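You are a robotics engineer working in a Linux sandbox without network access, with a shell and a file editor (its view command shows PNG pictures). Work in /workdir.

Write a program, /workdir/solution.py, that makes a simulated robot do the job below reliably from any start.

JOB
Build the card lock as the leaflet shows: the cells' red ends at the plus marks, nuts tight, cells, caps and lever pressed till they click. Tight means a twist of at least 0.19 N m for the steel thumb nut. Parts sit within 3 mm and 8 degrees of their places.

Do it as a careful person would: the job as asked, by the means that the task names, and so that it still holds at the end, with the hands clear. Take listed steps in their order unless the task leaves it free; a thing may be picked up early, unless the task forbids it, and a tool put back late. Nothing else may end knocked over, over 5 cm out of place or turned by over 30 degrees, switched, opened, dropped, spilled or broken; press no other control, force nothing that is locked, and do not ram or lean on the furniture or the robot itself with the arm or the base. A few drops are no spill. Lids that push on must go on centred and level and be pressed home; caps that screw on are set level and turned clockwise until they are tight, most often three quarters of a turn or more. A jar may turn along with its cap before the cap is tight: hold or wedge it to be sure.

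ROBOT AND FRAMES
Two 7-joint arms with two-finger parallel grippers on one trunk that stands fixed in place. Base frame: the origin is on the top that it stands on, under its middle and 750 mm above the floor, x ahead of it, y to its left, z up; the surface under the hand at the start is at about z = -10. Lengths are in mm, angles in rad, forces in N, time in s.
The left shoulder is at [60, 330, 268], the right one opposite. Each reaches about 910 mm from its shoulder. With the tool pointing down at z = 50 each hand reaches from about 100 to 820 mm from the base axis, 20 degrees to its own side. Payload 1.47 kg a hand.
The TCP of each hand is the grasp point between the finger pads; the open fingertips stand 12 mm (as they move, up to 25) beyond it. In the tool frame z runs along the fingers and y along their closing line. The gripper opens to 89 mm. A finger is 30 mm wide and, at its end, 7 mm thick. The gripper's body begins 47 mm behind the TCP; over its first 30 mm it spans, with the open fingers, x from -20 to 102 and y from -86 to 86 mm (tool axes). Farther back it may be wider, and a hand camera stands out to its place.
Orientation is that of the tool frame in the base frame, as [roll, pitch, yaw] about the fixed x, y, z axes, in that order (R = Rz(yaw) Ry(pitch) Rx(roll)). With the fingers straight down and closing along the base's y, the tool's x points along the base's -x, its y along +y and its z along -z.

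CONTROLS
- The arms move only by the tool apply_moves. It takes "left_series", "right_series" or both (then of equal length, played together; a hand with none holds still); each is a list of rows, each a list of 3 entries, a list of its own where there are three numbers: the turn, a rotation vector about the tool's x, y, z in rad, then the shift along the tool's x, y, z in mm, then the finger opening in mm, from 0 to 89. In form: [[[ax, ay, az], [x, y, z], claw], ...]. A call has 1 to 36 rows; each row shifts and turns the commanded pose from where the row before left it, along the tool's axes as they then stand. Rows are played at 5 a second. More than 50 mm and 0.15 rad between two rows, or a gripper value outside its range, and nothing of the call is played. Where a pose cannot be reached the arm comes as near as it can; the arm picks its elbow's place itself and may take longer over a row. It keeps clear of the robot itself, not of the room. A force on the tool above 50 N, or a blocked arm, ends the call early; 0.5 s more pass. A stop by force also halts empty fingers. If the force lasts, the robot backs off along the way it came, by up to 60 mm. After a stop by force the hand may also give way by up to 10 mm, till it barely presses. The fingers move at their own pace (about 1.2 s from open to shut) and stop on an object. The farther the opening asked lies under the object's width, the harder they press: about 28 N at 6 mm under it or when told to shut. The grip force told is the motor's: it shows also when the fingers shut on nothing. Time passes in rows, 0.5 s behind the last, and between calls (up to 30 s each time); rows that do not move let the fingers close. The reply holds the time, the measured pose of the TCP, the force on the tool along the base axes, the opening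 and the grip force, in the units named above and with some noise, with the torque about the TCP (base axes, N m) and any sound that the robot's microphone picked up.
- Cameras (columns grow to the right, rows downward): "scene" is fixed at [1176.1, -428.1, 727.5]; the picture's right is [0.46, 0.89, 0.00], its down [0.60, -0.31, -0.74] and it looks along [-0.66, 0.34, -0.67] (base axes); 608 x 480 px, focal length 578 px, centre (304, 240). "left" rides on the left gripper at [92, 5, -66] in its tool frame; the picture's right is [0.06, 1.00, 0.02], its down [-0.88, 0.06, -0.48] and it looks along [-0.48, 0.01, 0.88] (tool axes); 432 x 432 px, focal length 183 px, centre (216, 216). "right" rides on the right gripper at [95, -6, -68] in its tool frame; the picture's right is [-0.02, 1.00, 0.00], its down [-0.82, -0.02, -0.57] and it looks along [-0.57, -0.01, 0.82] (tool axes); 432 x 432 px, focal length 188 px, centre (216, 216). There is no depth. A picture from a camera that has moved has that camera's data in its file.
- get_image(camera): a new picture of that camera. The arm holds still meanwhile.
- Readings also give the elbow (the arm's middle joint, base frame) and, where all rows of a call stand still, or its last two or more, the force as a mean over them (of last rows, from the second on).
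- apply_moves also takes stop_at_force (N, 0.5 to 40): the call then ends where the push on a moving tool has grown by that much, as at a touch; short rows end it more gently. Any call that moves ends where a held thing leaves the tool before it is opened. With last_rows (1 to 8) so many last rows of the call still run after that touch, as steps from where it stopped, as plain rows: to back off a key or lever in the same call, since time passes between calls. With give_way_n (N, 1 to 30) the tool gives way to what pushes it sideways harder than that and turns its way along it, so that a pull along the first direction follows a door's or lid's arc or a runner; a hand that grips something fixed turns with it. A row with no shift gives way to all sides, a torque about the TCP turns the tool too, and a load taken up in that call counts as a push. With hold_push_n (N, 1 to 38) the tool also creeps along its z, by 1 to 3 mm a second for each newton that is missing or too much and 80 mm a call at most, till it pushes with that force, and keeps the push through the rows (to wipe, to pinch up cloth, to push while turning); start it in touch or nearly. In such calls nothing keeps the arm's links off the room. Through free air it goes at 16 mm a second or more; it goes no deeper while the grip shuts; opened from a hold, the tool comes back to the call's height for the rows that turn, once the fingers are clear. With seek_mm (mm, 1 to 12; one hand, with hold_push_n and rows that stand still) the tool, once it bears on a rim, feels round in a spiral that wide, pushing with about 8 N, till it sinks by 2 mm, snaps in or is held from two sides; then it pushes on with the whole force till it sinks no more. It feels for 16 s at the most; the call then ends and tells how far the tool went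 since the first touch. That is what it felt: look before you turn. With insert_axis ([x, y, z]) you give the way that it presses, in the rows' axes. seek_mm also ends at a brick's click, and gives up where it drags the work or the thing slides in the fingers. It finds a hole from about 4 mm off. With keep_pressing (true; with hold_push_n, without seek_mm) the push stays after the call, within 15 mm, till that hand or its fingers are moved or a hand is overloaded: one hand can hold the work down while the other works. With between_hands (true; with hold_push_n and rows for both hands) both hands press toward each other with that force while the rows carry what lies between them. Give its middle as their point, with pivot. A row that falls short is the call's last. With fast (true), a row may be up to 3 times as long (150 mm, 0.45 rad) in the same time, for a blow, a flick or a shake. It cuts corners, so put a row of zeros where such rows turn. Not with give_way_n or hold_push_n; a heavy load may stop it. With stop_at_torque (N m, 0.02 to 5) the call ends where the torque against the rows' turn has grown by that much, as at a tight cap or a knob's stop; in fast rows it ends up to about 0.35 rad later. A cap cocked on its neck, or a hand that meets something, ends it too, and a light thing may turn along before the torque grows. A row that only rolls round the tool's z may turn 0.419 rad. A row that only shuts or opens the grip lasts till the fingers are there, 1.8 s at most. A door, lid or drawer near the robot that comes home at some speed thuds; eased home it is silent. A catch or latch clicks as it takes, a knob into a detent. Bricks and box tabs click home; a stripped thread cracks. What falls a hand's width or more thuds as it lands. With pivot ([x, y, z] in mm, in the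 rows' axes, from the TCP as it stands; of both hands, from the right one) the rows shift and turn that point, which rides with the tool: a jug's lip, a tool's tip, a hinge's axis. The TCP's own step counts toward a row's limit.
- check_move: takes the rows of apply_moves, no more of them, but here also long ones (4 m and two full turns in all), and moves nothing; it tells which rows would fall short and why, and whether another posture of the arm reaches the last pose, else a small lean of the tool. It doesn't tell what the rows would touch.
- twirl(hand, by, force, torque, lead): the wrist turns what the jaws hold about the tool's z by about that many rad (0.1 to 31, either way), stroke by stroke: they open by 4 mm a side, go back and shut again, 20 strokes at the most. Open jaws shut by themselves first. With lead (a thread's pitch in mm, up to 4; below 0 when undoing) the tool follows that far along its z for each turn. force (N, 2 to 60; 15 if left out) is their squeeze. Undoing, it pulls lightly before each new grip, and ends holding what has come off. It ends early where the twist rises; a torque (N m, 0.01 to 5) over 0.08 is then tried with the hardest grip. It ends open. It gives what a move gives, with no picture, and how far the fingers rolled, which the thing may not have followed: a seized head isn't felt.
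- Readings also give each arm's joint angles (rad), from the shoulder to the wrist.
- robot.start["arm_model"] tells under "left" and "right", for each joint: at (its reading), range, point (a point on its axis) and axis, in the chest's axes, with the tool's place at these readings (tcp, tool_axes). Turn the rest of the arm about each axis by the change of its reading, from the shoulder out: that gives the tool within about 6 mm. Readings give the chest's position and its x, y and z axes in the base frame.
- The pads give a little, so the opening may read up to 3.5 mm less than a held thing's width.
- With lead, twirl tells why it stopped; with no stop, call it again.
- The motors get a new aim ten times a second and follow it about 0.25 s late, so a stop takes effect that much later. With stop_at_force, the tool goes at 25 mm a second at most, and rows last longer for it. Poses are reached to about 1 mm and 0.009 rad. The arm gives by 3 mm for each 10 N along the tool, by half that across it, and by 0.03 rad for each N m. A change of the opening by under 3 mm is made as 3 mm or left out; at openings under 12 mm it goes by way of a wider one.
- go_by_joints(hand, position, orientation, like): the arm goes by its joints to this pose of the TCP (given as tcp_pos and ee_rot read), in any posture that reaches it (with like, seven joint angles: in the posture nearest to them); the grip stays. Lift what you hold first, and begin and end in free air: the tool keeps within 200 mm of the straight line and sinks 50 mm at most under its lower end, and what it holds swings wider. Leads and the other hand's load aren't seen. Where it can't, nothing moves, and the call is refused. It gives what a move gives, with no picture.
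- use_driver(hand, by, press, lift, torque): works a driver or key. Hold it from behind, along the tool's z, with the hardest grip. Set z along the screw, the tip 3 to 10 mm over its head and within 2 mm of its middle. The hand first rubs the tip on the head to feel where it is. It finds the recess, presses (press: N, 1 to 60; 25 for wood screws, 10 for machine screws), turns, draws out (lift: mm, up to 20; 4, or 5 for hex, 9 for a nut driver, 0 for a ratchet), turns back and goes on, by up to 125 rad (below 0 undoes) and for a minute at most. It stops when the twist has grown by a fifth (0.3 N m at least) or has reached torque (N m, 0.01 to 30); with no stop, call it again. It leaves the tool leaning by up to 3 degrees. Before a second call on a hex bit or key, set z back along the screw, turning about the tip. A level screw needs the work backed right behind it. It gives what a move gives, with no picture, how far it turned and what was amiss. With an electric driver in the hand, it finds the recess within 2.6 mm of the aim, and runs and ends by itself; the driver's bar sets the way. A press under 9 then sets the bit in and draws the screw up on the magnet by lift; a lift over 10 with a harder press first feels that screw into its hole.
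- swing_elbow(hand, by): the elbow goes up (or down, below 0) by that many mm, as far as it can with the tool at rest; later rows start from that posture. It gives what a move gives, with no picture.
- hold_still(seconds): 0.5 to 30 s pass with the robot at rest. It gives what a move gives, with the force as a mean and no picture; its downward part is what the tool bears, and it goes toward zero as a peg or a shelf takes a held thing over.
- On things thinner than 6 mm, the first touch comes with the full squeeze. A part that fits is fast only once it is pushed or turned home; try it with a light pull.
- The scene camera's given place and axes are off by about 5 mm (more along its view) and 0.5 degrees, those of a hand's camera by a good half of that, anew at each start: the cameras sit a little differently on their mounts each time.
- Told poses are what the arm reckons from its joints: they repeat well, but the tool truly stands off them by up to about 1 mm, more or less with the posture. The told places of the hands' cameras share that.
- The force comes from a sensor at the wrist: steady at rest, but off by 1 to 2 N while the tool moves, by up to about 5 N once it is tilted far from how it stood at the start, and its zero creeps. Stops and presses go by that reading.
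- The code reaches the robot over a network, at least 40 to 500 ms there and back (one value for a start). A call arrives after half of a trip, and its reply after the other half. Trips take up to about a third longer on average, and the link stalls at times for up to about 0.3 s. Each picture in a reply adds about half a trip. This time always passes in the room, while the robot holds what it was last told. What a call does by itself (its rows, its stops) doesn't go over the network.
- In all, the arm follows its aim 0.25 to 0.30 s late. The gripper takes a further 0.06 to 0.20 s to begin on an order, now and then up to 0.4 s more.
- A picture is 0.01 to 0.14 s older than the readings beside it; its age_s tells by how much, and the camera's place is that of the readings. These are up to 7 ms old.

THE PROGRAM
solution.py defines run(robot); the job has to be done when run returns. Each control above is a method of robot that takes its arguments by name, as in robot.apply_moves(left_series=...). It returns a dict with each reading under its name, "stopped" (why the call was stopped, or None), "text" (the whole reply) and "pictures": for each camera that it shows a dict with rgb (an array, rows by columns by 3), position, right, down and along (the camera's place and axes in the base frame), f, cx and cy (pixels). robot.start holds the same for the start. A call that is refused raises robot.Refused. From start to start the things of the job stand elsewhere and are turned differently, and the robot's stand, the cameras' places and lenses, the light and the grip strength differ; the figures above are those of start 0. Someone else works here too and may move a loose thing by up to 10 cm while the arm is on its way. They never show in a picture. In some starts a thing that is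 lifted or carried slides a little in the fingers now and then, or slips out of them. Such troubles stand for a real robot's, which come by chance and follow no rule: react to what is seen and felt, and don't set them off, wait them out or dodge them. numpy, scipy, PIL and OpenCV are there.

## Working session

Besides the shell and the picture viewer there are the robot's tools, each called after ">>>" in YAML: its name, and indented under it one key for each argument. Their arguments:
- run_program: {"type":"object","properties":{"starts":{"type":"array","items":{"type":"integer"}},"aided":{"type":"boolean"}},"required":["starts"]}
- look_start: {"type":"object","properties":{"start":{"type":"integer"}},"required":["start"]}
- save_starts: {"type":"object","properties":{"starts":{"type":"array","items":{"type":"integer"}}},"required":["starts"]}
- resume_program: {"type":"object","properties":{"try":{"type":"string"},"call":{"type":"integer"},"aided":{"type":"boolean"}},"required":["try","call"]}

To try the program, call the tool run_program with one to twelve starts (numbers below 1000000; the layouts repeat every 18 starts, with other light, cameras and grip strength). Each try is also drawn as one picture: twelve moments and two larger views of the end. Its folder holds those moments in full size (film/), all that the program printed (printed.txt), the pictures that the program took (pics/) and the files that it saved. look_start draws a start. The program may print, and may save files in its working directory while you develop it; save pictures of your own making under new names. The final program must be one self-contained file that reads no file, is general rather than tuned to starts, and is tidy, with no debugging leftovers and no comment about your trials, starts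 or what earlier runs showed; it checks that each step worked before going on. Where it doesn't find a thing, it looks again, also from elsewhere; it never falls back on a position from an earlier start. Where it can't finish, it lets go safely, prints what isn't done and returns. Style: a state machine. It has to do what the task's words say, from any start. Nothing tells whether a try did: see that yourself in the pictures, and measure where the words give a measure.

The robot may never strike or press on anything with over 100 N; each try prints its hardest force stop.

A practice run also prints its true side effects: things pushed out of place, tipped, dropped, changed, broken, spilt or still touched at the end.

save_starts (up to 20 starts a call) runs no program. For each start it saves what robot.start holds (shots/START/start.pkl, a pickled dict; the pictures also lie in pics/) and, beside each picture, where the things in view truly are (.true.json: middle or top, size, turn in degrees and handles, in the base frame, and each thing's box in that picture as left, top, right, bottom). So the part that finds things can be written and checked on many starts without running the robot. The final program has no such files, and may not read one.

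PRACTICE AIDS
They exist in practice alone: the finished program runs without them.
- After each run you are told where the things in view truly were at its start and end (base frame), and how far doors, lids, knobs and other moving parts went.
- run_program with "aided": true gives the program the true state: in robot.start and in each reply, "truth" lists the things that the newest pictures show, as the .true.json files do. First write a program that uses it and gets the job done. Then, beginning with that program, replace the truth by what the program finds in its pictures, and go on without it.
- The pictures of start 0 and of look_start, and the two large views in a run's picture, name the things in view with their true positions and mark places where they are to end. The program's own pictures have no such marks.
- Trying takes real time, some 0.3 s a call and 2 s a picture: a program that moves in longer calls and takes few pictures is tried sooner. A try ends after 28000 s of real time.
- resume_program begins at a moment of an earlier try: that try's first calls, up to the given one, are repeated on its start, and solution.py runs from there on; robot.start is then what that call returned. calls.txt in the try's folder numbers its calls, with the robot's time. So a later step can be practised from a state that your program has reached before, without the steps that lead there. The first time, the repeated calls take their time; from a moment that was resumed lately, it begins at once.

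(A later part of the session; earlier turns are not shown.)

View /workdir/v/a.png

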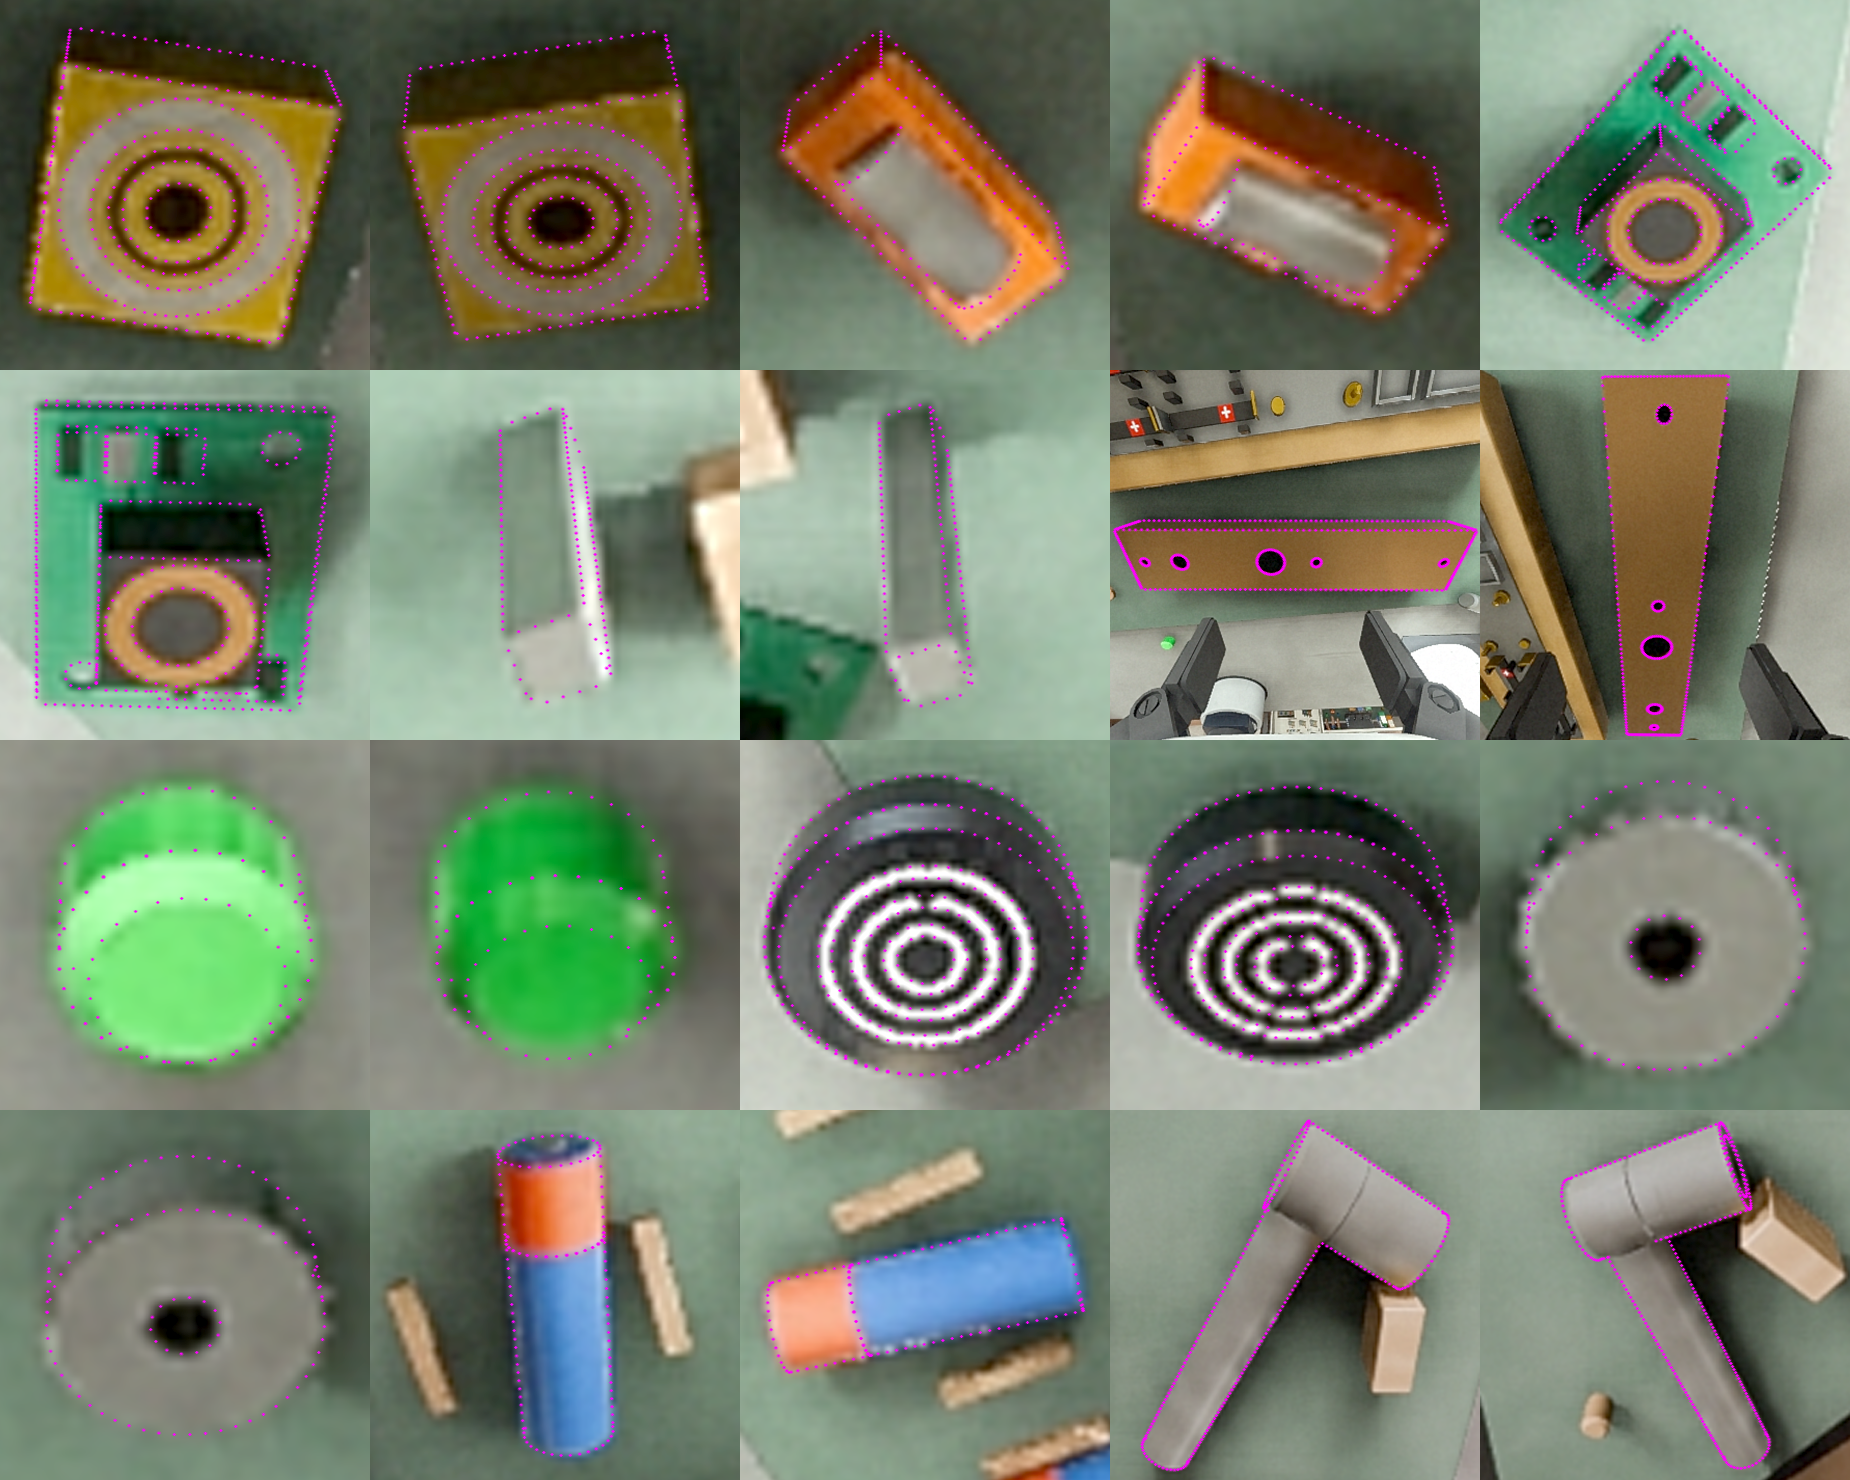

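```bash
cd /workdir && ls && ls src dev runs && cat src/a_geom.py && cat src/b_solid.py
```

```text
ba.py
crops.py
dev
mont.py
ortho0.py
pics
runs
shots
solution.py
src
start0
tab.py
v
dev:
base0.py
cal.pkl
fitch.py
fitp.py
vis0.py

runs:
002_start9
004_start9
005_start9
006_start2
007_start2
008_start13
008_start2

src:
a_geom.py
b_solid.py
"""Builds the card lock that the leaflet shows, with two arms and their hand cameras.

Lengths are in mm, angles in rad, forces in N. A pose is a 4 x 4 matrix.
"""
import itertools
from dataclasses import dataclass, field

import cv2
import numpy as np
from scipy import ndimage
from scipy.spatial.transform import Rotation

# ---------------------------------------------------------------------------
# Poses
# ---------------------------------------------------------------------------

X, Y, Z = np.eye(3)
ORIGIN = np.zeros(3)


def shift(x, y=None, z=None):
    """The pose that shifts by a vector, or by x, y and z."""
    pose = np.eye(4)
    pose[:3, 3] = x if y is None else (x, y, z)
    return pose


def turn(vector):
    """The pose that turns by a rotation vector."""
    pose = np.eye(4)
    pose[:3, :3] = cv2.Rodrigues(np.asarray(vector, float))[0]
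    return pose


def frame(x, y, z, origin):
    pose = np.eye(4)
    pose[:3] = np.column_stack([x, y, z, origin])
    return pose


def inverse(pose):
    return frame(*pose[:3, :3], -pose[:3, :3].T @ pose[:3, 3])


def place(pose, points):
    """Points given in the pose's frame, as seen from outside it."""
    return np.asarray(points, float) @ pose[:3, :3].T + pose[:3, 3]


def rotvec(pose):
    return Rotation.from_matrix(pose[:3, :3]).as_rotvec()


def swing(pose, vector, about=None):
    """The pose turned by an outer rotation vector about a point, by default its own origin."""
    about = pose[:3, 3] if about is None else about
    return shift(about) @ turn(vector) @ shift(-about) @ pose


def length(vectors):
    return np.linalg.norm(vectors, axis=-1)


def unit(vectors):
    return vectors / np.maximum(length(vectors), 1e-9)[..., None]


def arc(a, b):
    """The rotation vector that takes direction a to direction b the shortest way."""
    axis = np.cross(a, b)
    if length(axis) < 1e-9:
        return ORIGIN if a @ b > 0 else np.pi * across(a)[0]
    return unit(axis) * np.arctan2(length(axis), a @ b)


def across(axis):
    """Two unit vectors square to an axis and to each other."""
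    first = unit(np.cross(axis, X if abs(axis[0]) < 0.8 else Y))
    return first, np.cross(axis, first)


def skew(v):
    return np.array([[0, -v[2], v[1]], [v[2], 0, -v[0]], [-v[1], v[0], 0]])


def spaced(low, high, step):
    """The middles of equal pieces, each about a step long, between two values."""
    count = max(1, round((high - low) / step))
    return low + (np.arange(count) + 0.5) * (high - low) / count


def fan(count, whole=2 * np.pi):
    return np.arange(count) * whole / count


# ---------------------------------------------------------------------------
# Shapes made of convex solids
# ---------------------------------------------------------------------------

EDGE_STEP = 1.5
SKIN_STEP = 3.0


@dataclass
class Solid:
    """A convex body. A flat one is a print or a hole on another's face."""
    planes: np.ndarray
    edges: np.ndarray
    tangents: np.ndarray
    skin: np.ndarray
    paint: str
    barrel: tuple = None
    flat: bool = False


def box(middle, size, paint):
    middle, half = np.array(middle, float), np.array(size) / 2
    axes = np.eye(3)
    planes = [[*(sign * axes[i]), sign * middle[i] + half[i]] for i in range(3) for sign in (-1, 1)]
    sides = [(-h, h) if h else (0,) for h in half]
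    edges, tangents, skin = [], [], []
    for i, j, k in ((0, 1, 2), (1, 2, 0), (2, 0, 1)):
        if half[i] > 1:
            run = spaced(-half[i] + 0.7, half[i] - 0.7, max(EDGE_STEP, half[i] / 30))
            for a, b in itertools.product(sides[j], sides[k]):
                edges += list(middle + a * axes[j] + b * axes[k] + np.outer(run, axes[i]))
                tangents += [axes[i]] * len(run)
        grid = [spaced(-half[n], half[n], max(SKIN_STEP, half[n] / 25)) for n in (j, k)]
        skin += [middle + a * axes[i] + b * axes[j] + c * axes[k]
                 for a, b, c in itertools.product(sides[i], *grid)]
    return Solid(np.array(planes), np.array(edges), np.array(tangents), np.array(skin), paint,
                 flat=half.min() == 0)


def rod(foot, axis, height, radius, paint, top_radius=None):
    """A cylinder or blunt cone; a disc where it has no height."""
    foot = np.array(foot, float)
    top_radius = radius if top_radius is None else top_radius
    slope = (radius - top_radius) / height if height else 0.0
    u, v = across(axis)

    def spokes(count):
        return np.outer(np.cos(fan(count)), u) + np.outer(np.sin(fan(count)), v)

    def ring(level, r, step):
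        return foot + level * axis + r * spokes(max(8, round(2 * np.pi * r / step)))

    normals = unit(spokes(16) + slope * axis)
    planes = np.vstack([np.c_[normals, (normals * (foot + 0.99 * radius * spokes(16))).sum(1)],
                        [*-axis, -axis @ foot], [*axis, axis @ foot + height]])
    ends = {0.0: radius, float(height): top_radius}.items()
    edges = np.vstack([ring(level, r, EDGE_STEP) for level, r in ends])
    skin = [ring(level, r, SKIN_STEP) for level, rim in ends for r in spaced(0, rim, SKIN_STEP)]
    if height:
        skin += [ring(level, radius - slope * level, SKIN_STEP) for level in spaced(0, height, SKIN_STEP)]
    return Solid(planes, edges, unit(np.cross(axis, edges - foot)), np.vstack(skin), paint,
                 (foot, axis, height, radius, slope) if height > 2 else None, flat=not height)


def disc(middle, radius, paint, axis=Z):
    return rod(middle, axis, 0, radius, paint)


class Shape:
    """A thing's outline and painted skin, at the size that its kit has."""

    def __init__(self, solids, scale=1.0):
        bodies = [s for s in solids if not s.flat]
        self.scale = scale
        self.planes = (np.vstack([s.planes for s in bodies]) * [1, 1, 1, scale]).astype(np.float32)
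        self.firsts = np.cumsum([0] + [len(s.planes) for s in bodies[:-1]])
        self.barrels = [s.barrel for s in bodies if s.barrel]
        self.edges = np.vstack([s.edges for s in solids]) * scale
        self.tangents = np.vstack([s.tangents for s in solids])
        skin, paints = [], []
        for n, solid in enumerate(solids):
            bare = np.ones(len(solid.skin), bool)
            for other in solids[n + 1:] + ([] if solid.flat else solids[:n]):
                bare &= (solid.skin @ other.planes[:, :3].T - other.planes[:, 3]).max(1) > 0.4
            skin.append(solid.skin[bare])
            paints += [solid.paint] * bare.sum()
        self.skin, self.paints = np.vstack(skin) * scale, np.array(paints)
        self.hull = np.vstack([self.skin, self.edges[::2]])
        self.low, self.high = self.edges.min(0), self.edges.max(0)
        self.middle = (self.low + self.high) / 2
        self.radius = length(self.edges - self.middle).max()

    def gap(self, points):
        """About how far each point lies outside the shape; below 0 inside."""
        heights = self.planes[:, :3] @ points.T.astype(np.float32) - self.planes[:, 3:]
        return np.maximum.reduceat(heights, self.firsts).min(0)

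    def hides(self, points, eye, grown=-0.3):
        """For each point, whether the shape lies between it and the eye."""
        normals = self.planes[:, :3]
        room = self.planes[:, 3:] + np.float32(grown) - normals @ points.T.astype(np.float32)
        rate = normals @ (eye - points).T.astype(np.float32)
        cross = room / np.where(rate == 0, np.float32(1e-9), rate)
        enter = np.maximum.reduceat(np.where(rate < 0, cross, 0), self.firsts)
        leave = np.minimum.reduceat(np.where(rate >= 0, cross, 1), self.firsts)
        return (np.maximum(enter, 0) < np.minimum(leave, 1)).any(0)

    def outline(self, eye):
        """The points and directions of the edges that show from an eye."""
        points, tangents = [self.edges], [self.tangents]
        for foot, axis, height, radius, slope in self.barrels:
            sideways = np.cross(axis, eye / self.scale - foot)
            cosine = radius / max(length(sideways), 1e-6)
            if cosine < 0.9:
                levels = spaced(0.5, height - 0.5, EDGE_STEP)[:, None]
                for sign in (-1, 1):
                    spoke = cosine * np.cross(unit(sideways), axis) + sign * np.sqrt(1 - cosine ** 2) * unit(sideways)
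                    points.append((foot + levels * axis + (radius - slope * levels) * spoke) * self.scale)
                    tangents.append(np.tile(unit(axis - slope * spoke), (len(levels), 1)))
        points, tangents = np.vstack(points), np.vstack(tangents)
        shows = ~self.hides(points, eye)
        return points[shows], tangents[shows]
```

```bash
cd /workdir && cat dev/base0.py && cat dev/vis0.py && cat dev/fitch.py && cat dev/fitp.py && cat tab.py && cat mont.py
```

```text
import numpy as np, cv2, json, pickle, time
from scipy.spatial.transform import Rotation as Ro
np.set_printoptions(precision=2,suppress=True,linewidth=200)
def Rz(a): return Ro.from_rotvec([0,0,a]).as_matrix()
def Ry(a): return Ro.from_rotvec([0,a,0]).as_matrix()
def Rx(a): return Ro.from_rotvec([a,0,0]).as_matrix()
DOWN=np.diag([-1.,1,-1])
class Bot:
    def __init__(s,robot):
        s.r=robot; s.last=robot.start; s.grip={h:89 if robot.start[h+'_grip_width']>85 else 0 for h in('left','right')}
        s.cam={}
        for h in('left','right'):
            if h in robot.start['pictures']:
                p,R=s.pose(h); c=robot.start['pictures'][h]
                s.cam[h]=(R.T@(c['position']-p), R.T@np.c_[c['right'],c['down'],c['along']])
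    def pose(s,h): return np.array(s.last[h+'_tcp_pos']),Ro.from_euler('xyz',s.last[h+'_ee_rot']).as_matrix()
    def rows(s,h,p1,R1,g=None,step=40,rs=0.13,n=None):
        p0,R0=s.pose(h)
        if g is not None: s.grip[h]=g
        rv=Ro.from_matrix(R0.T@R1).as_rotvec()
        n=n or max(1,int(np.ceil(max(np.linalg.norm(p1-p0)/step,np.linalg.norm(rv)/rs))))
        out=[]
        for i in range(n):
            R=R0@Ro.from_rotvec(rv*i/n).as_matrix()
            out.append([(rv/n).tolist(),(R.T@(p1-p0)/n).tolist(),s.grip[h]])
        return out
    def go(s,h,p1,R1=None,g=None,step=40,rs=0.13,n=None,**kw):
        if R1 is None: R1=s.pose(h)[1]
        rows=s.rows(h,np.array(p1,float),R1,g,step,rs,n)
        for i in range(0,len(rows),36):
            s.last=s.r.apply_moves(**{h+'_series':rows[i:i+36]},**kw)
            if s.last['stopped']: print('STOP',s.last['stopped']);break
        p,R=s.pose(h)
        print('go',h,np.array(p1),'err',p-p1,round(Ro.from_matrix(R.T@R1).magnitude(),4),s.last[h+'_joint angles'],s.last['time_s'])
        return s.last
    def campose(s,h,target,along,down,dist):
        a=np.array(along,float);a/=np.linalg.norm(a);d=np.array(down,float);d-=a*(a@d);d/=np.linalg.norm(d)
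        C=np.c_[np.cross(d,a),d,a]; R=Ro.from_matrix(C@s.cam[h][1].T).as_matrix()
        return np.array(target)-a*dist-R@s.cam[h][0],R
    def pic(s,h):
        r=s.r.get_image(camera=h); return r
class Kin:
    def __init__(s,start,h):
        m=start['arm_model'][h]; s.q0=np.array(m['at']); s.lim=np.array(m['range'])
        c=np.array(start['chest position']); A=np.array(start['chest axes']).T
        s.pt=np.array(m['point'])@A.T+c; s.ax=np.array(m['axis'])@A.T; s.ax/=np.linalg.norm(s.ax,axis=1)[:,None]
        s.p=A@m['tcp']+c; s.R=A@np.array(m['tool_axes']).T
    def fk(s,q):
        Rs=Ro.from_rotvec(s.ax*(q-s.q0)[:,None]).as_matrix(); R=np.eye(3); t=np.zeros(3); P=[];A=[]
        for i in range(7):
            P.append(R@s.pt[i]+t);A.append(R@s.ax[i]); t=t+R@(s.pt[i]-Rs[i]@s.pt[i]); R=R@Rs[i]
        return R@s.p+t,R@s.R,np.array(P),np.array(A)
    def ik(s,p,R):
        d=p-s.pt[0]
        q=np.array([np.arctan2(d[1],d[0])*s.ax[0,2],0,0,2,0,1.2,0.])
        e=Ro.from_matrix(R@s.fk(q)[1].T).as_rotvec(); q[6]=e@s.fk(q)[3][6]
        for i in range(60):
            p1,R1,P,A=s.fk(q); e=np.r_[(p-p1)/300,Ro.from_matrix(R@R1.T).as_rotvec()]
            if np.abs(e).max()<1e-4: break
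            J=np.c_[np.cross(A,p1-P)/300,A].T; J[:,2]=0
            dq=J.T@np.linalg.solve(J@J.T+1e-4*np.eye(6),e); q+=dq*min(1,0.4/np.abs(dq).max())
        q[6]=(q[6]+np.pi)%(2*np.pi)-np.pi
        return q,np.abs(e).max()
def brief(r,h):
    skip=('text','truth','pictures','chest position','chest axes')
    o='left' if h=='right' else 'right'
    return {k.replace(h+'_',''):v for k,v in r.items() if k not in skip and not k.startswith(o) and 'elbow' not in k and 'joint' not in k}
def jump(b,h,p,R):
    q,e=Kin(b.r.start,h).ik(np.array(p,float),R)
    try:
        b.last=b.r.go_by_joints(hand=h,position=list(map(float,p)),orientation=Ro.from_matrix(R).as_euler('xyz').tolist(),like=q.tolist())
    except b.r.Refused as x:
        print('refused',x,q); return False
    print('jump',h,np.array(p),b.pose(h)[0]-p,q,e,b.last[h+'_joint angles'],b.last['time_s']); return True
def split(R):
    z=R[:,2]; ax=np.cross([0,0,-1],z); n=np.linalg.norm(ax)
    sw=ax/n*np.arctan2(n,-z[2]) if n>1e-9 else np.zeros(3)
    T=Ro.from_rotvec(-sw).as_matrix()@R@DOWN
    return sw,np.arctan2(T[1,0],T[0,0])
def travel(b,h,p1,R1,g=None):
    p0,R0=b.pose(h); p1=np.array(p1,float); sh=np.array([60,330 if h=='left' else -330])
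    if g is not None: b.grip[h]=g
    az=lambda p: np.arctan2(p[1]-sh[1],p[0]-sh[0])
    (s0,y0),(s1,y1)=split(R0),split(R1)
    r0=-((az(p0)-y0)%(2*np.pi)); r1=-((az(p1)-y1)%(2*np.pi)); r1=np.clip(r1,-6.05,-0.23)
    n=int(max(np.linalg.norm(p1-p0)/70,(abs(r1+az(p1)-r0-az(p0))+np.linalg.norm(s1-s0))/0.3))+1
    rows=[];p,R=p0,R0
    for t in np.arange(1,n+1)/n:
        pn=p0+(p1-p0)*t; Rn=Ro.from_rotvec(s0+(s1-s0)*t).as_matrix()@Rz(az(pn)+r0+(r1-r0)*t)@DOWN
        rows.append([Ro.from_matrix(R.T@Rn).as_rotvec().tolist(),(R.T@(pn-p)).tolist(),b.grip[h]]);p,R=pn,Rn
    rows.append([[0,0,0],[0,0,0],b.grip[h]])
    b.last=b.r.apply_moves(**{h+'_series':rows},fast=True)
    print('tr',h,p1,b.pose(h)[0]-p1,round(Ro.from_matrix(R.T@b.pose(h)[1]).magnitude(),3),n,b.last[h+'_joint angles'],b.last['time_s'],b.last['stopped'])
LOG=[]
def snap(b,h,tag):
    r=b.r.get_image(camera=h); c=r['pictures'][h]
    LOG.append(dict(c,tag=tag,cam=h,read={k:v for k,v in b.last.items() if k not in('pictures','text','truth','arm_model')},truth=r.get('truth')))
exec(open('/workdir/src/a_geom.py').read()); exec(open('/workdir/src/b_solid.py').read())
import pickle
np.set_printoptions(precision=2,suppress=True,linewidth=200)
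class View:
    def __init__(s,c,fix):
        s.rgb=c['rgb']; s.img=cv2.GaussianBlur(c['rgb'].astype(np.float32),(0,0),0.6); s.f=c['f']; s.c=np.array([c['cx'],c['cy']])-.5
        s.told=frame(c['right'],c['down'],c['along'],c['position']); s.fix=fix; s.raw=c
    @property
    def pose(s): return s.told@s.fix[0]
    def project(s,P):
        d=place(inverse(s.pose),P); return d[...,:2]/np.maximum(d[...,2:],1)*s.f+s.c
def match(v,P,Tn,sig):
    uv=v.project(P); t=v.project(P+.5*Tn)-uv; n=unit(t[:,::-1]*[1,-1])
    ks=np.arange(-int(4*sig+3),int(4*sig+3)+1)*.5
    prof=cv2.remap(v.img,(uv[:,None]+ks[:,None]*n[:,None]).astype(np.float32),None,cv2.INTER_CUBIC,borderMode=cv2.BORDER_REPLICATE)
    g=length(prof[:,2:]-prof[:,:-2])/(prof.mean((1,2))[:,None]+20)
    pk=(g[:,1:-1]>g[:,2:])&(g[:,1:-1]>=g[:,:-2]); k=ks[2:-2]
    sc=pk*g[:,1:-1]*np.exp(-.5*(k/sig)**2); j=sc.argmax(1); i=np.arange(len(j))
    a,b,c=g[i,j],g[i,j+1],g[i,j+2]; d=k[j]+.25*(a-c)/np.minimum(a-2*b+c,-1e-6)*pk[i,j]
    w=b**2/(b**2+.1**2)*pk[i,j]*((uv>3)&(uv<428)).all(1)*(uv[:,1]<330)
    return uv,n,d,w
def pose6(x): return shift(x[:3])@turn(np.array(x[3:6])/100)
def draw(v,shape,T,k=4,pad=12):
    P,_=shape.outline(place(inverse(T),v.pose[:3,3])); uv=v.project(place(T,P)); uv=uv[((uv>0)&(uv<432)).all(1)]
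    lo=uv.min(0)-pad;hi=uv.max(0)+pad
    if k>50: sz=(k,k); m=(lo+hi)/2; k=k/(hi-lo).max(); lo=m-sz[0]/2/k
    else: sz=tuple(((hi-lo)*k).astype(int))
    im=cv2.warpAffine(v.rgb[...,::-1],np.array([[k,0,-k*lo[0]],[0,k,-k*lo[1]]]),sz,flags=cv2.INTER_CUBIC); im=(255*(im/255.)**.7).astype(np.uint8)
    for u in (uv-lo)*k: cv2.circle(im,tuple((u*16).astype(int)),14,(255,0,255),-1,cv2.LINE_AA,4)
    return im
def sheet(ims,cols,name):
    H=max(i.shape[0] for i in ims);W=max(i.shape[1] for i in ims)
    ims=[cv2.copyMakeBorder(i,0,H-i.shape[0],0,W-i.shape[1],0) for i in ims]
    while len(ims)%cols: ims.append(ims[0]*0)
    cv2.imwrite(name,np.vstack([np.hstack(ims[i:i+cols]) for i in range(0,len(ims),cols)]))
def allpts(shape,eye):
    h=shape.hides; shape.hides=lambda p,e: np.zeros(len(p),bool); P,Tn=shape.outline(eye); del shape.hides
    return P,Tn
def fitdims(build,D,free,sets,sigs,prior=2.0):
    """sets: dict(views,T,scale,fix,psig(6),cal,ssig)"""
    D=dict(D);D0=dict(D)
    for sig in sigs:
        nd=len(free); N=nd+13*len(sets); H=np.zeros((N,N)); g=np.zeros(N); tot=[]
        sol=build(**D); sols=[build(**{**D,k:D[k]+1e-3}) for k in free]
        for si,S in enumerate(sets):
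            sh=Shape(sol,S['scale']); shs=[Shape(s,S['scale']) for s in sols]; T=S['T']; o=nd+13*si
            for v in S['views']:
                eye=place(inverse(T),v.pose[:3,3]); P,Tn=allpts(sh,eye); ok=~sh.hides(P,eye)
                uv,n,d,w=match(v,place(T,P[ok]),Tn[ok]@T[:3,:3].T,sig); w=w/(1+(d/(.6*sig))**2)**2
                J=np.zeros((len(d),N)); f=lambda Q:((v.project(Q)-uv)*n).sum(1)/1e-3
                for k,s2 in enumerate(shs):
                    Q=allpts(s2,eye)[0]
                    if Q.shape==P.shape and np.abs(Q-P).max()<.1: J[:,k]=f(place(T,Q[ok]))
                W=place(T,P[ok])
                for k in range(6):
                    e=np.eye(6)[k]*1e-3; J[:,o+k]=f(place(T@pose6(e),P[ok]))
                    J[:,o+6+k]=f(place(v.pose@inverse(pose6(e))@inverse(v.pose),W))
                J[:,o+12]=f(place(T,P[ok]*(1+1e-5)))
                H+=(J*w[:,None]).T@J; g+=J.T@(w*d); tot.append(np.sqrt((w*d*d).sum()/(w.sum()+1e-9)))
            pr=np.r_[S['psig'],[10 if S.get('cal') else 1e-6]*6,S.get('ssig',1e-6)]
            H[np.arange(o,o+13),np.arange(o,o+13)]+=1/pr**2
        for k,nm in enumerate(free): H[k,k]+=1/prior**2; g[k]+=(D0[nm]-D[nm])/prior**2
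        x=np.linalg.solve(H,g)*1.4
        for k,nm in enumerate(free): D[nm]+=x[k]
        for si,S in enumerate(sets):
            o=nd+13*si; S['T']=S['T']@pose6(x[o:o+6]); S['fix'][0]=S['fix'][0]@pose6(x[o+6:o+12]); S['scale']*=1+x[o+12]/100
    print('rms',np.mean(tot).round(3),{k:round(float(D[k]),2) for k in free})
    return D
exec(open('/workdir/dev/vis0.py').read())
def chassis(wl,ww,wh,pl,pw,ph,bx0,bx1,by,bl,bw,bh,mx,ms,cx,cy,ct,ch,tx,tw,th,px,py,pdx,padh,pinr,pinh,mox,mol,cax,cal,pkw,pkh,pkt,sx,sh,sr,tr):
    S=[box((0,0,wh/2),(wl,ww,wh),'wood'),box((0,0,(wh+ph)/2),(pl,pw,ph-wh),'steel')]
    for x in (bx0,bx1):
        for y in (-by,by):
            S+=[box((x,y,(ph+bh)/2),(bl,bw,bh-ph),'black'),box((x+mx,y,bh),(ms,bw,0),'red')]
            S+=[box((x+a*cx,y+b*cy,(ph+ch)/2),(6,ct,ch-ph),'black') for a in(-1,1) for b in(-1,1)]
            S+=[box((x+a*tx,y,(ph+th)/2),(1.4,tw,th-ph),'brass') for a in(-1,1)]
    for a in(-1,1):
        S+=[rod((px+a*pdx,-a*py,ph),Z,padh-ph,5,'brass'),rod((px+a*pdx,-a*py,padh),Z,pinh-padh,pinr,'brass'),rod((px+a*pdx,a*py,ph),Z,padh-ph,4,'brass')]
        S+=[rod((a*sx,0,ph),Z,sh-ph,sr,'steel'),rod((a*sx,0,sh),Z,77-sh,tr,'steel')]
        for x,l in((mox,mol),(cax,cal)):
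            S+=[box((x+a*(l+pkt)/2,0,(ph+pkh)/2),(pkt,pkw+2*pkt,pkh-ph),'steel'),box((x,a*(pkw+pkt)/2,(ph+pkh)/2),(l+2*pkt,pkt,pkh-ph),'steel')]
    return S
D=dict(wl=318.8,ww=88.9,wh=30.3,pl=281.3,pw=49.5,ph=33.1,bx0=-96,bx1=-40,by=13.5,bl=50,bw=8,bh=35,mx=9,ms=9,cx=18,cy=9,ct=2.5,ch=41,tx=26.7,tw=10,th=46,px=20,py=14,pdx=20,padh=34.9,pinr=2,pinh=41,mox=63,mol=17.5,cax=100,cal=37.5,pkw=37.5,pkh=38.8,pkt=1.6,sx=131,sh=56,sr=5,tr=3)
if __name__=='__main__':
  sets=[]
  for run,x,yaw in (('008_start2',[-2.314,1.416,0.867,0.474,0.405,0.172],-86.75),('008_start13',[-3.7,0,-1.5,-.27,-.26,.56],-88)):
    L=pickle.load(open(f'runs/{run}/log.pkl','rb')); fix=[pose6(x)]
    ch=[t for t in L[0]['truth'] if t['name']=='lock chassis'][0]
    sets.append(dict(views=[View(c,fix) for c in L if c['tag']=='chassis'],fix=fix,T=shift(*ch['centre'][:2],ch['foot_top_z'][0])@turn(Z*np.radians(yaw)),scale=ch['size'][0]/320,psig=[10,10,10,1e-6,1e-6,10],cal=1,ssig=1))
  fitdims(chassis,D,[],sets,[3,3,2,2,1.5,1,1])
  D=fitdims(chassis,D,[k for k in D if k not in('bx0','cax','ph')],sets,[1.5,1.2,1,1,.8,.8])
  for S in sets: print(S['T'][:3,3],np.degrees(rotvec(S['T'])),S['scale']*320,S['fix'][0][:3,3],rotvec(S['fix'][0])*100)
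  pickle.dump([{k:S[k] for k in('T','fix','scale')} for S in sets],open('dev/cal.pkl','wb'))
  S=sets[0]; sh=Shape(chassis(**D),S['scale'])
  sheet([draw(S['views'][i],sh,S['T'],4) for i in(16,18,21)],1,'v/a.png')
exec(open('/workdir/dev/vis0.py').read())
import sys
M={
'spring cassette':(lambda w,h,r1,r2,r3,r4,r5:[box((0,0,h/2),(w,w,h),'brass')]+[disc((0,0,h),r,'x') for r in(r1,r2,r3,r4,r5)],dict(w=36,h=16,r1=16.5,r2=12.5,r3=9.5,r4=8,r5=4.5)),
'clutch motor':(lambda w,l,h,r,cl,cz:[box((0,0,h/2),(w,l,h),'o'),rod((0,-cl/2,cz),Y,cl,r,'s')],dict(w=16,l=36,h=16,r=5.3,cl=24,cz=16)),
'reader circuit':(lambda l,w,t,b,h,r1,r2,hx,hy,hr,cx,cy,cd,cl,cw,ch:[box((0,0,t/2),(l,w,t),'g'),box((0,0,(h+t)/2),(b,b,h-t),'k'),disc((0,0,h),r1,'c'),disc((0,0,h),r2,'c')]+[disc((a*hx,-a*hy,t),hr,'x') for a in(-1,1)]+[box((a*cx,a*(cy+k*cd),t+ch/2),(cl,cw,ch),'k') for a in(-1,1) for k in(-1,0,1)],dict(l=54,w=42,t=1.8,b=22,h=16,r1=10,r2=6.5,hx=21,hy=14,hr=2.7,cx=20,cy=7,cd=7,cl=7,cw=4,ch=1.5)),
'square spindle':(lambda w,h:[box((0,0,h/2),(w,w,h),'s')],dict(w=8,h=52)),
'bronze lock cover':(lambda l,w,h,sx,sr,lx,lr,cx,cr,px,pr:[box((0,0,h/2),(l,w,h),'b')]+[disc((x,0,h),r,'k') for x,r in((sx,sr),(-sx,sr),(lx,lr),(cx,cr),(px,pr))],dict(l=290,w=58,h=30,sx=131,sr=4,lx=-20,lr=4.5,cx=20,cr=11,px=100,pr=7)),
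'green signal lens':(lambda r,z0,z1,h,rt:[rod((0,0,0),Z,z0,4,'g'),rod((0,0,z0),Z,z1-z0,r,'g'),rod((0,0,z1),Z,h-z1,r,'g',rt)],dict(r=8,z0=4,z1=12.1,h=14,rt=6.5)),
'round reader cap':(lambda r,z0,z1,h,rt,a,b,c,d,e,f:[rod((0,0,0),Z,z0,10,'g'),rod((0,0,z0),Z,z1-z0,r,'g'),rod((0,0,z1),Z,h-z1,r,'g',rt)]+[disc((0,0,h),q,'x') for q in(a,b,c,d,e,f)],dict(r=20,z0=4,z1=12.1,h=14,rt=17,a=13.7,b=12.3,c=9.7,d=8.3,e=5.2,f=3.8)),
'steel thumb nut':(lambda r,z0,h,hr,cr:[rod((0,0,0),Z,z0,cr,'g'),rod((0,0,z0),Z,h-z0,r,'g'),disc((0,0,h),hr,'k'),disc((0,0,0),hr,'k')],dict(r=13,z0=6,h=15,hr=3.3,cr=7)),
'lock cell':(lambda r,l,rl:[rod((-l/2,0,0),X,l-rl,r,'b'),rod((l/2-rl,0,0),X,rl,r,'r')],dict(r=7.2,l=49,rl=13)),
'door lever':(lambda r,h,hz,hr,l,sr:[rod((0,0,0),Z,h,r,'s'),rod((0,0,hz),-Y,l,hr,'s'),disc((0,0,0),sr,'k')],dict(r=12,h=46,hz=36,hr=9,l=108,sr=6)),
}
cal=pickle.load(open('dev/cal.pkl','rb')); Ls=[pickle.load(open(f'runs/{r}/log.pkl','rb')) for r in('008_start2','008_start13')]
ims=[]
for n,(build,D) in M.items():
    sets=[]
    for k,(L,c) in enumerate(zip(Ls,cal)):
        cs=[x for x in L if x['tag']==n]; t=[t for t in cs[0]['truth'] if t['name']==n][0]
        sh=Shape(build(**D),c['scale']); T=shift(t['centre'])@turn(Z*np.radians(t['yaw']))
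        ps=[3,3,3,1e-6,1e-6,5]
        if n=='door lever':
            if k==0: continue
            T=shift(t['centre'])@turn(Z*np.radians(154+90))@turn(-Y*np.pi/2)
            T2=T@turn(Y*np.pi)
            T=T if T[1,2]>0 else T2; ps=[3,3,3,5,5,5]
        elif t['tilt'] and n!='lock cell': continue
        if n=='lock cell' and k==0: T=T@turn(Z*np.pi*0)
        sets.append(dict(views=[View(x,c['fix']) for x in cs],fix=c['fix'],scale=c['scale'],T=T@shift(-sh.middle),psig=ps,T0=T@shift(-sh.middle)))
    print(n)
    fitdims(build,D,[],sets,[3,2,2,1.5,1,1] if 'lever' in n or 'cover' in n else [1.5,1,1])
    D=fitdims(build,D,[k for k in D if k!='h' or 'lever' in n],sets,[2,1.5,1.2,1,1,.8,.8] if 'cap' not in n else [1,1,.8,.8,.8])
    for S in sets: print('   ',S['T'][:3,3],S['T'][:3,3]-S['T0'][:3,3])
    S=sets[0]; ims+=[draw(S['views'][i],Shape(build(**D),S['scale']),S['T'],370,4) for i in(1,2)]
sheet(ims,5,'v/a.png')
import json,pickle,numpy as np,sys
def truth(i):
    d={}
    for c in ['scene','left','right']:
        for t in json.load(open(f'shots/{i}/pics/000_{c}.true.json'))['things']:
            d[(t['name'],tuple(t['centre']))]=t
    return list(d.values())
if __name__=='__main__':
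  T={int(i):truth(i) for i in sys.argv[1:]}
  names=sorted({t['name'] for i in T for t in T[i]})
  for n in names:
    print(n)
    for i in T:
        L=[t for t in T[i] if t['name']==n]
        print('  ',i,' | '.join(f"{[int(x) for x in t['centre']]} y{int(t['yaw'])} t{t['tilt']}" for t in L), [int(x) for x in L[0]['size']] if L else '', [int(x) for x in L[0]['foot_top_z']] if L else '')
import sys,cv2,numpy as np,glob,os
# usage: mont.py out cols scale rot files...
out,cols,sc,rot=sys.argv[1],int(sys.argv[2]),float(sys.argv[3]),sys.argv[4]
crop=os.environ.get('CROP')
ims=[]
for f in sys.argv[5:]:
    im=cv2.imread(f)
    if crop:
        a=[int(x) for x in crop.split(',')]; im=im[a[1]:a[3],a[0]:a[2]]
    if 'r' in rot: im=im[::-1,::-1]
    if 'g' in rot: im=(255*(im/255.)**0.6).astype(np.uint8)
    im=cv2.resize(im,None,fx=sc,fy=sc,interpolation=cv2.INTER_CUBIC if sc>1 else cv2.INTER_AREA)
    cv2.putText(im,os.path.basename(f)[:-4],(3,14),0,0.5,(0,255,255),1)
    ims.append(im)
H=max(i.shape[0] for i in ims);W=max(i.shape[1] for i in ims)
ims=[cv2.copyMakeBorder(i,0,H-i.shape[0],0,W-i.shape[1],0) for i in ims]
while len(ims)%cols: ims.append(ims[0]*0)
cv2.imwrite(out,np.vstack([np.hstack(ims[i:i+cols]) for i in range(0,len(ims),cols)]))
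```

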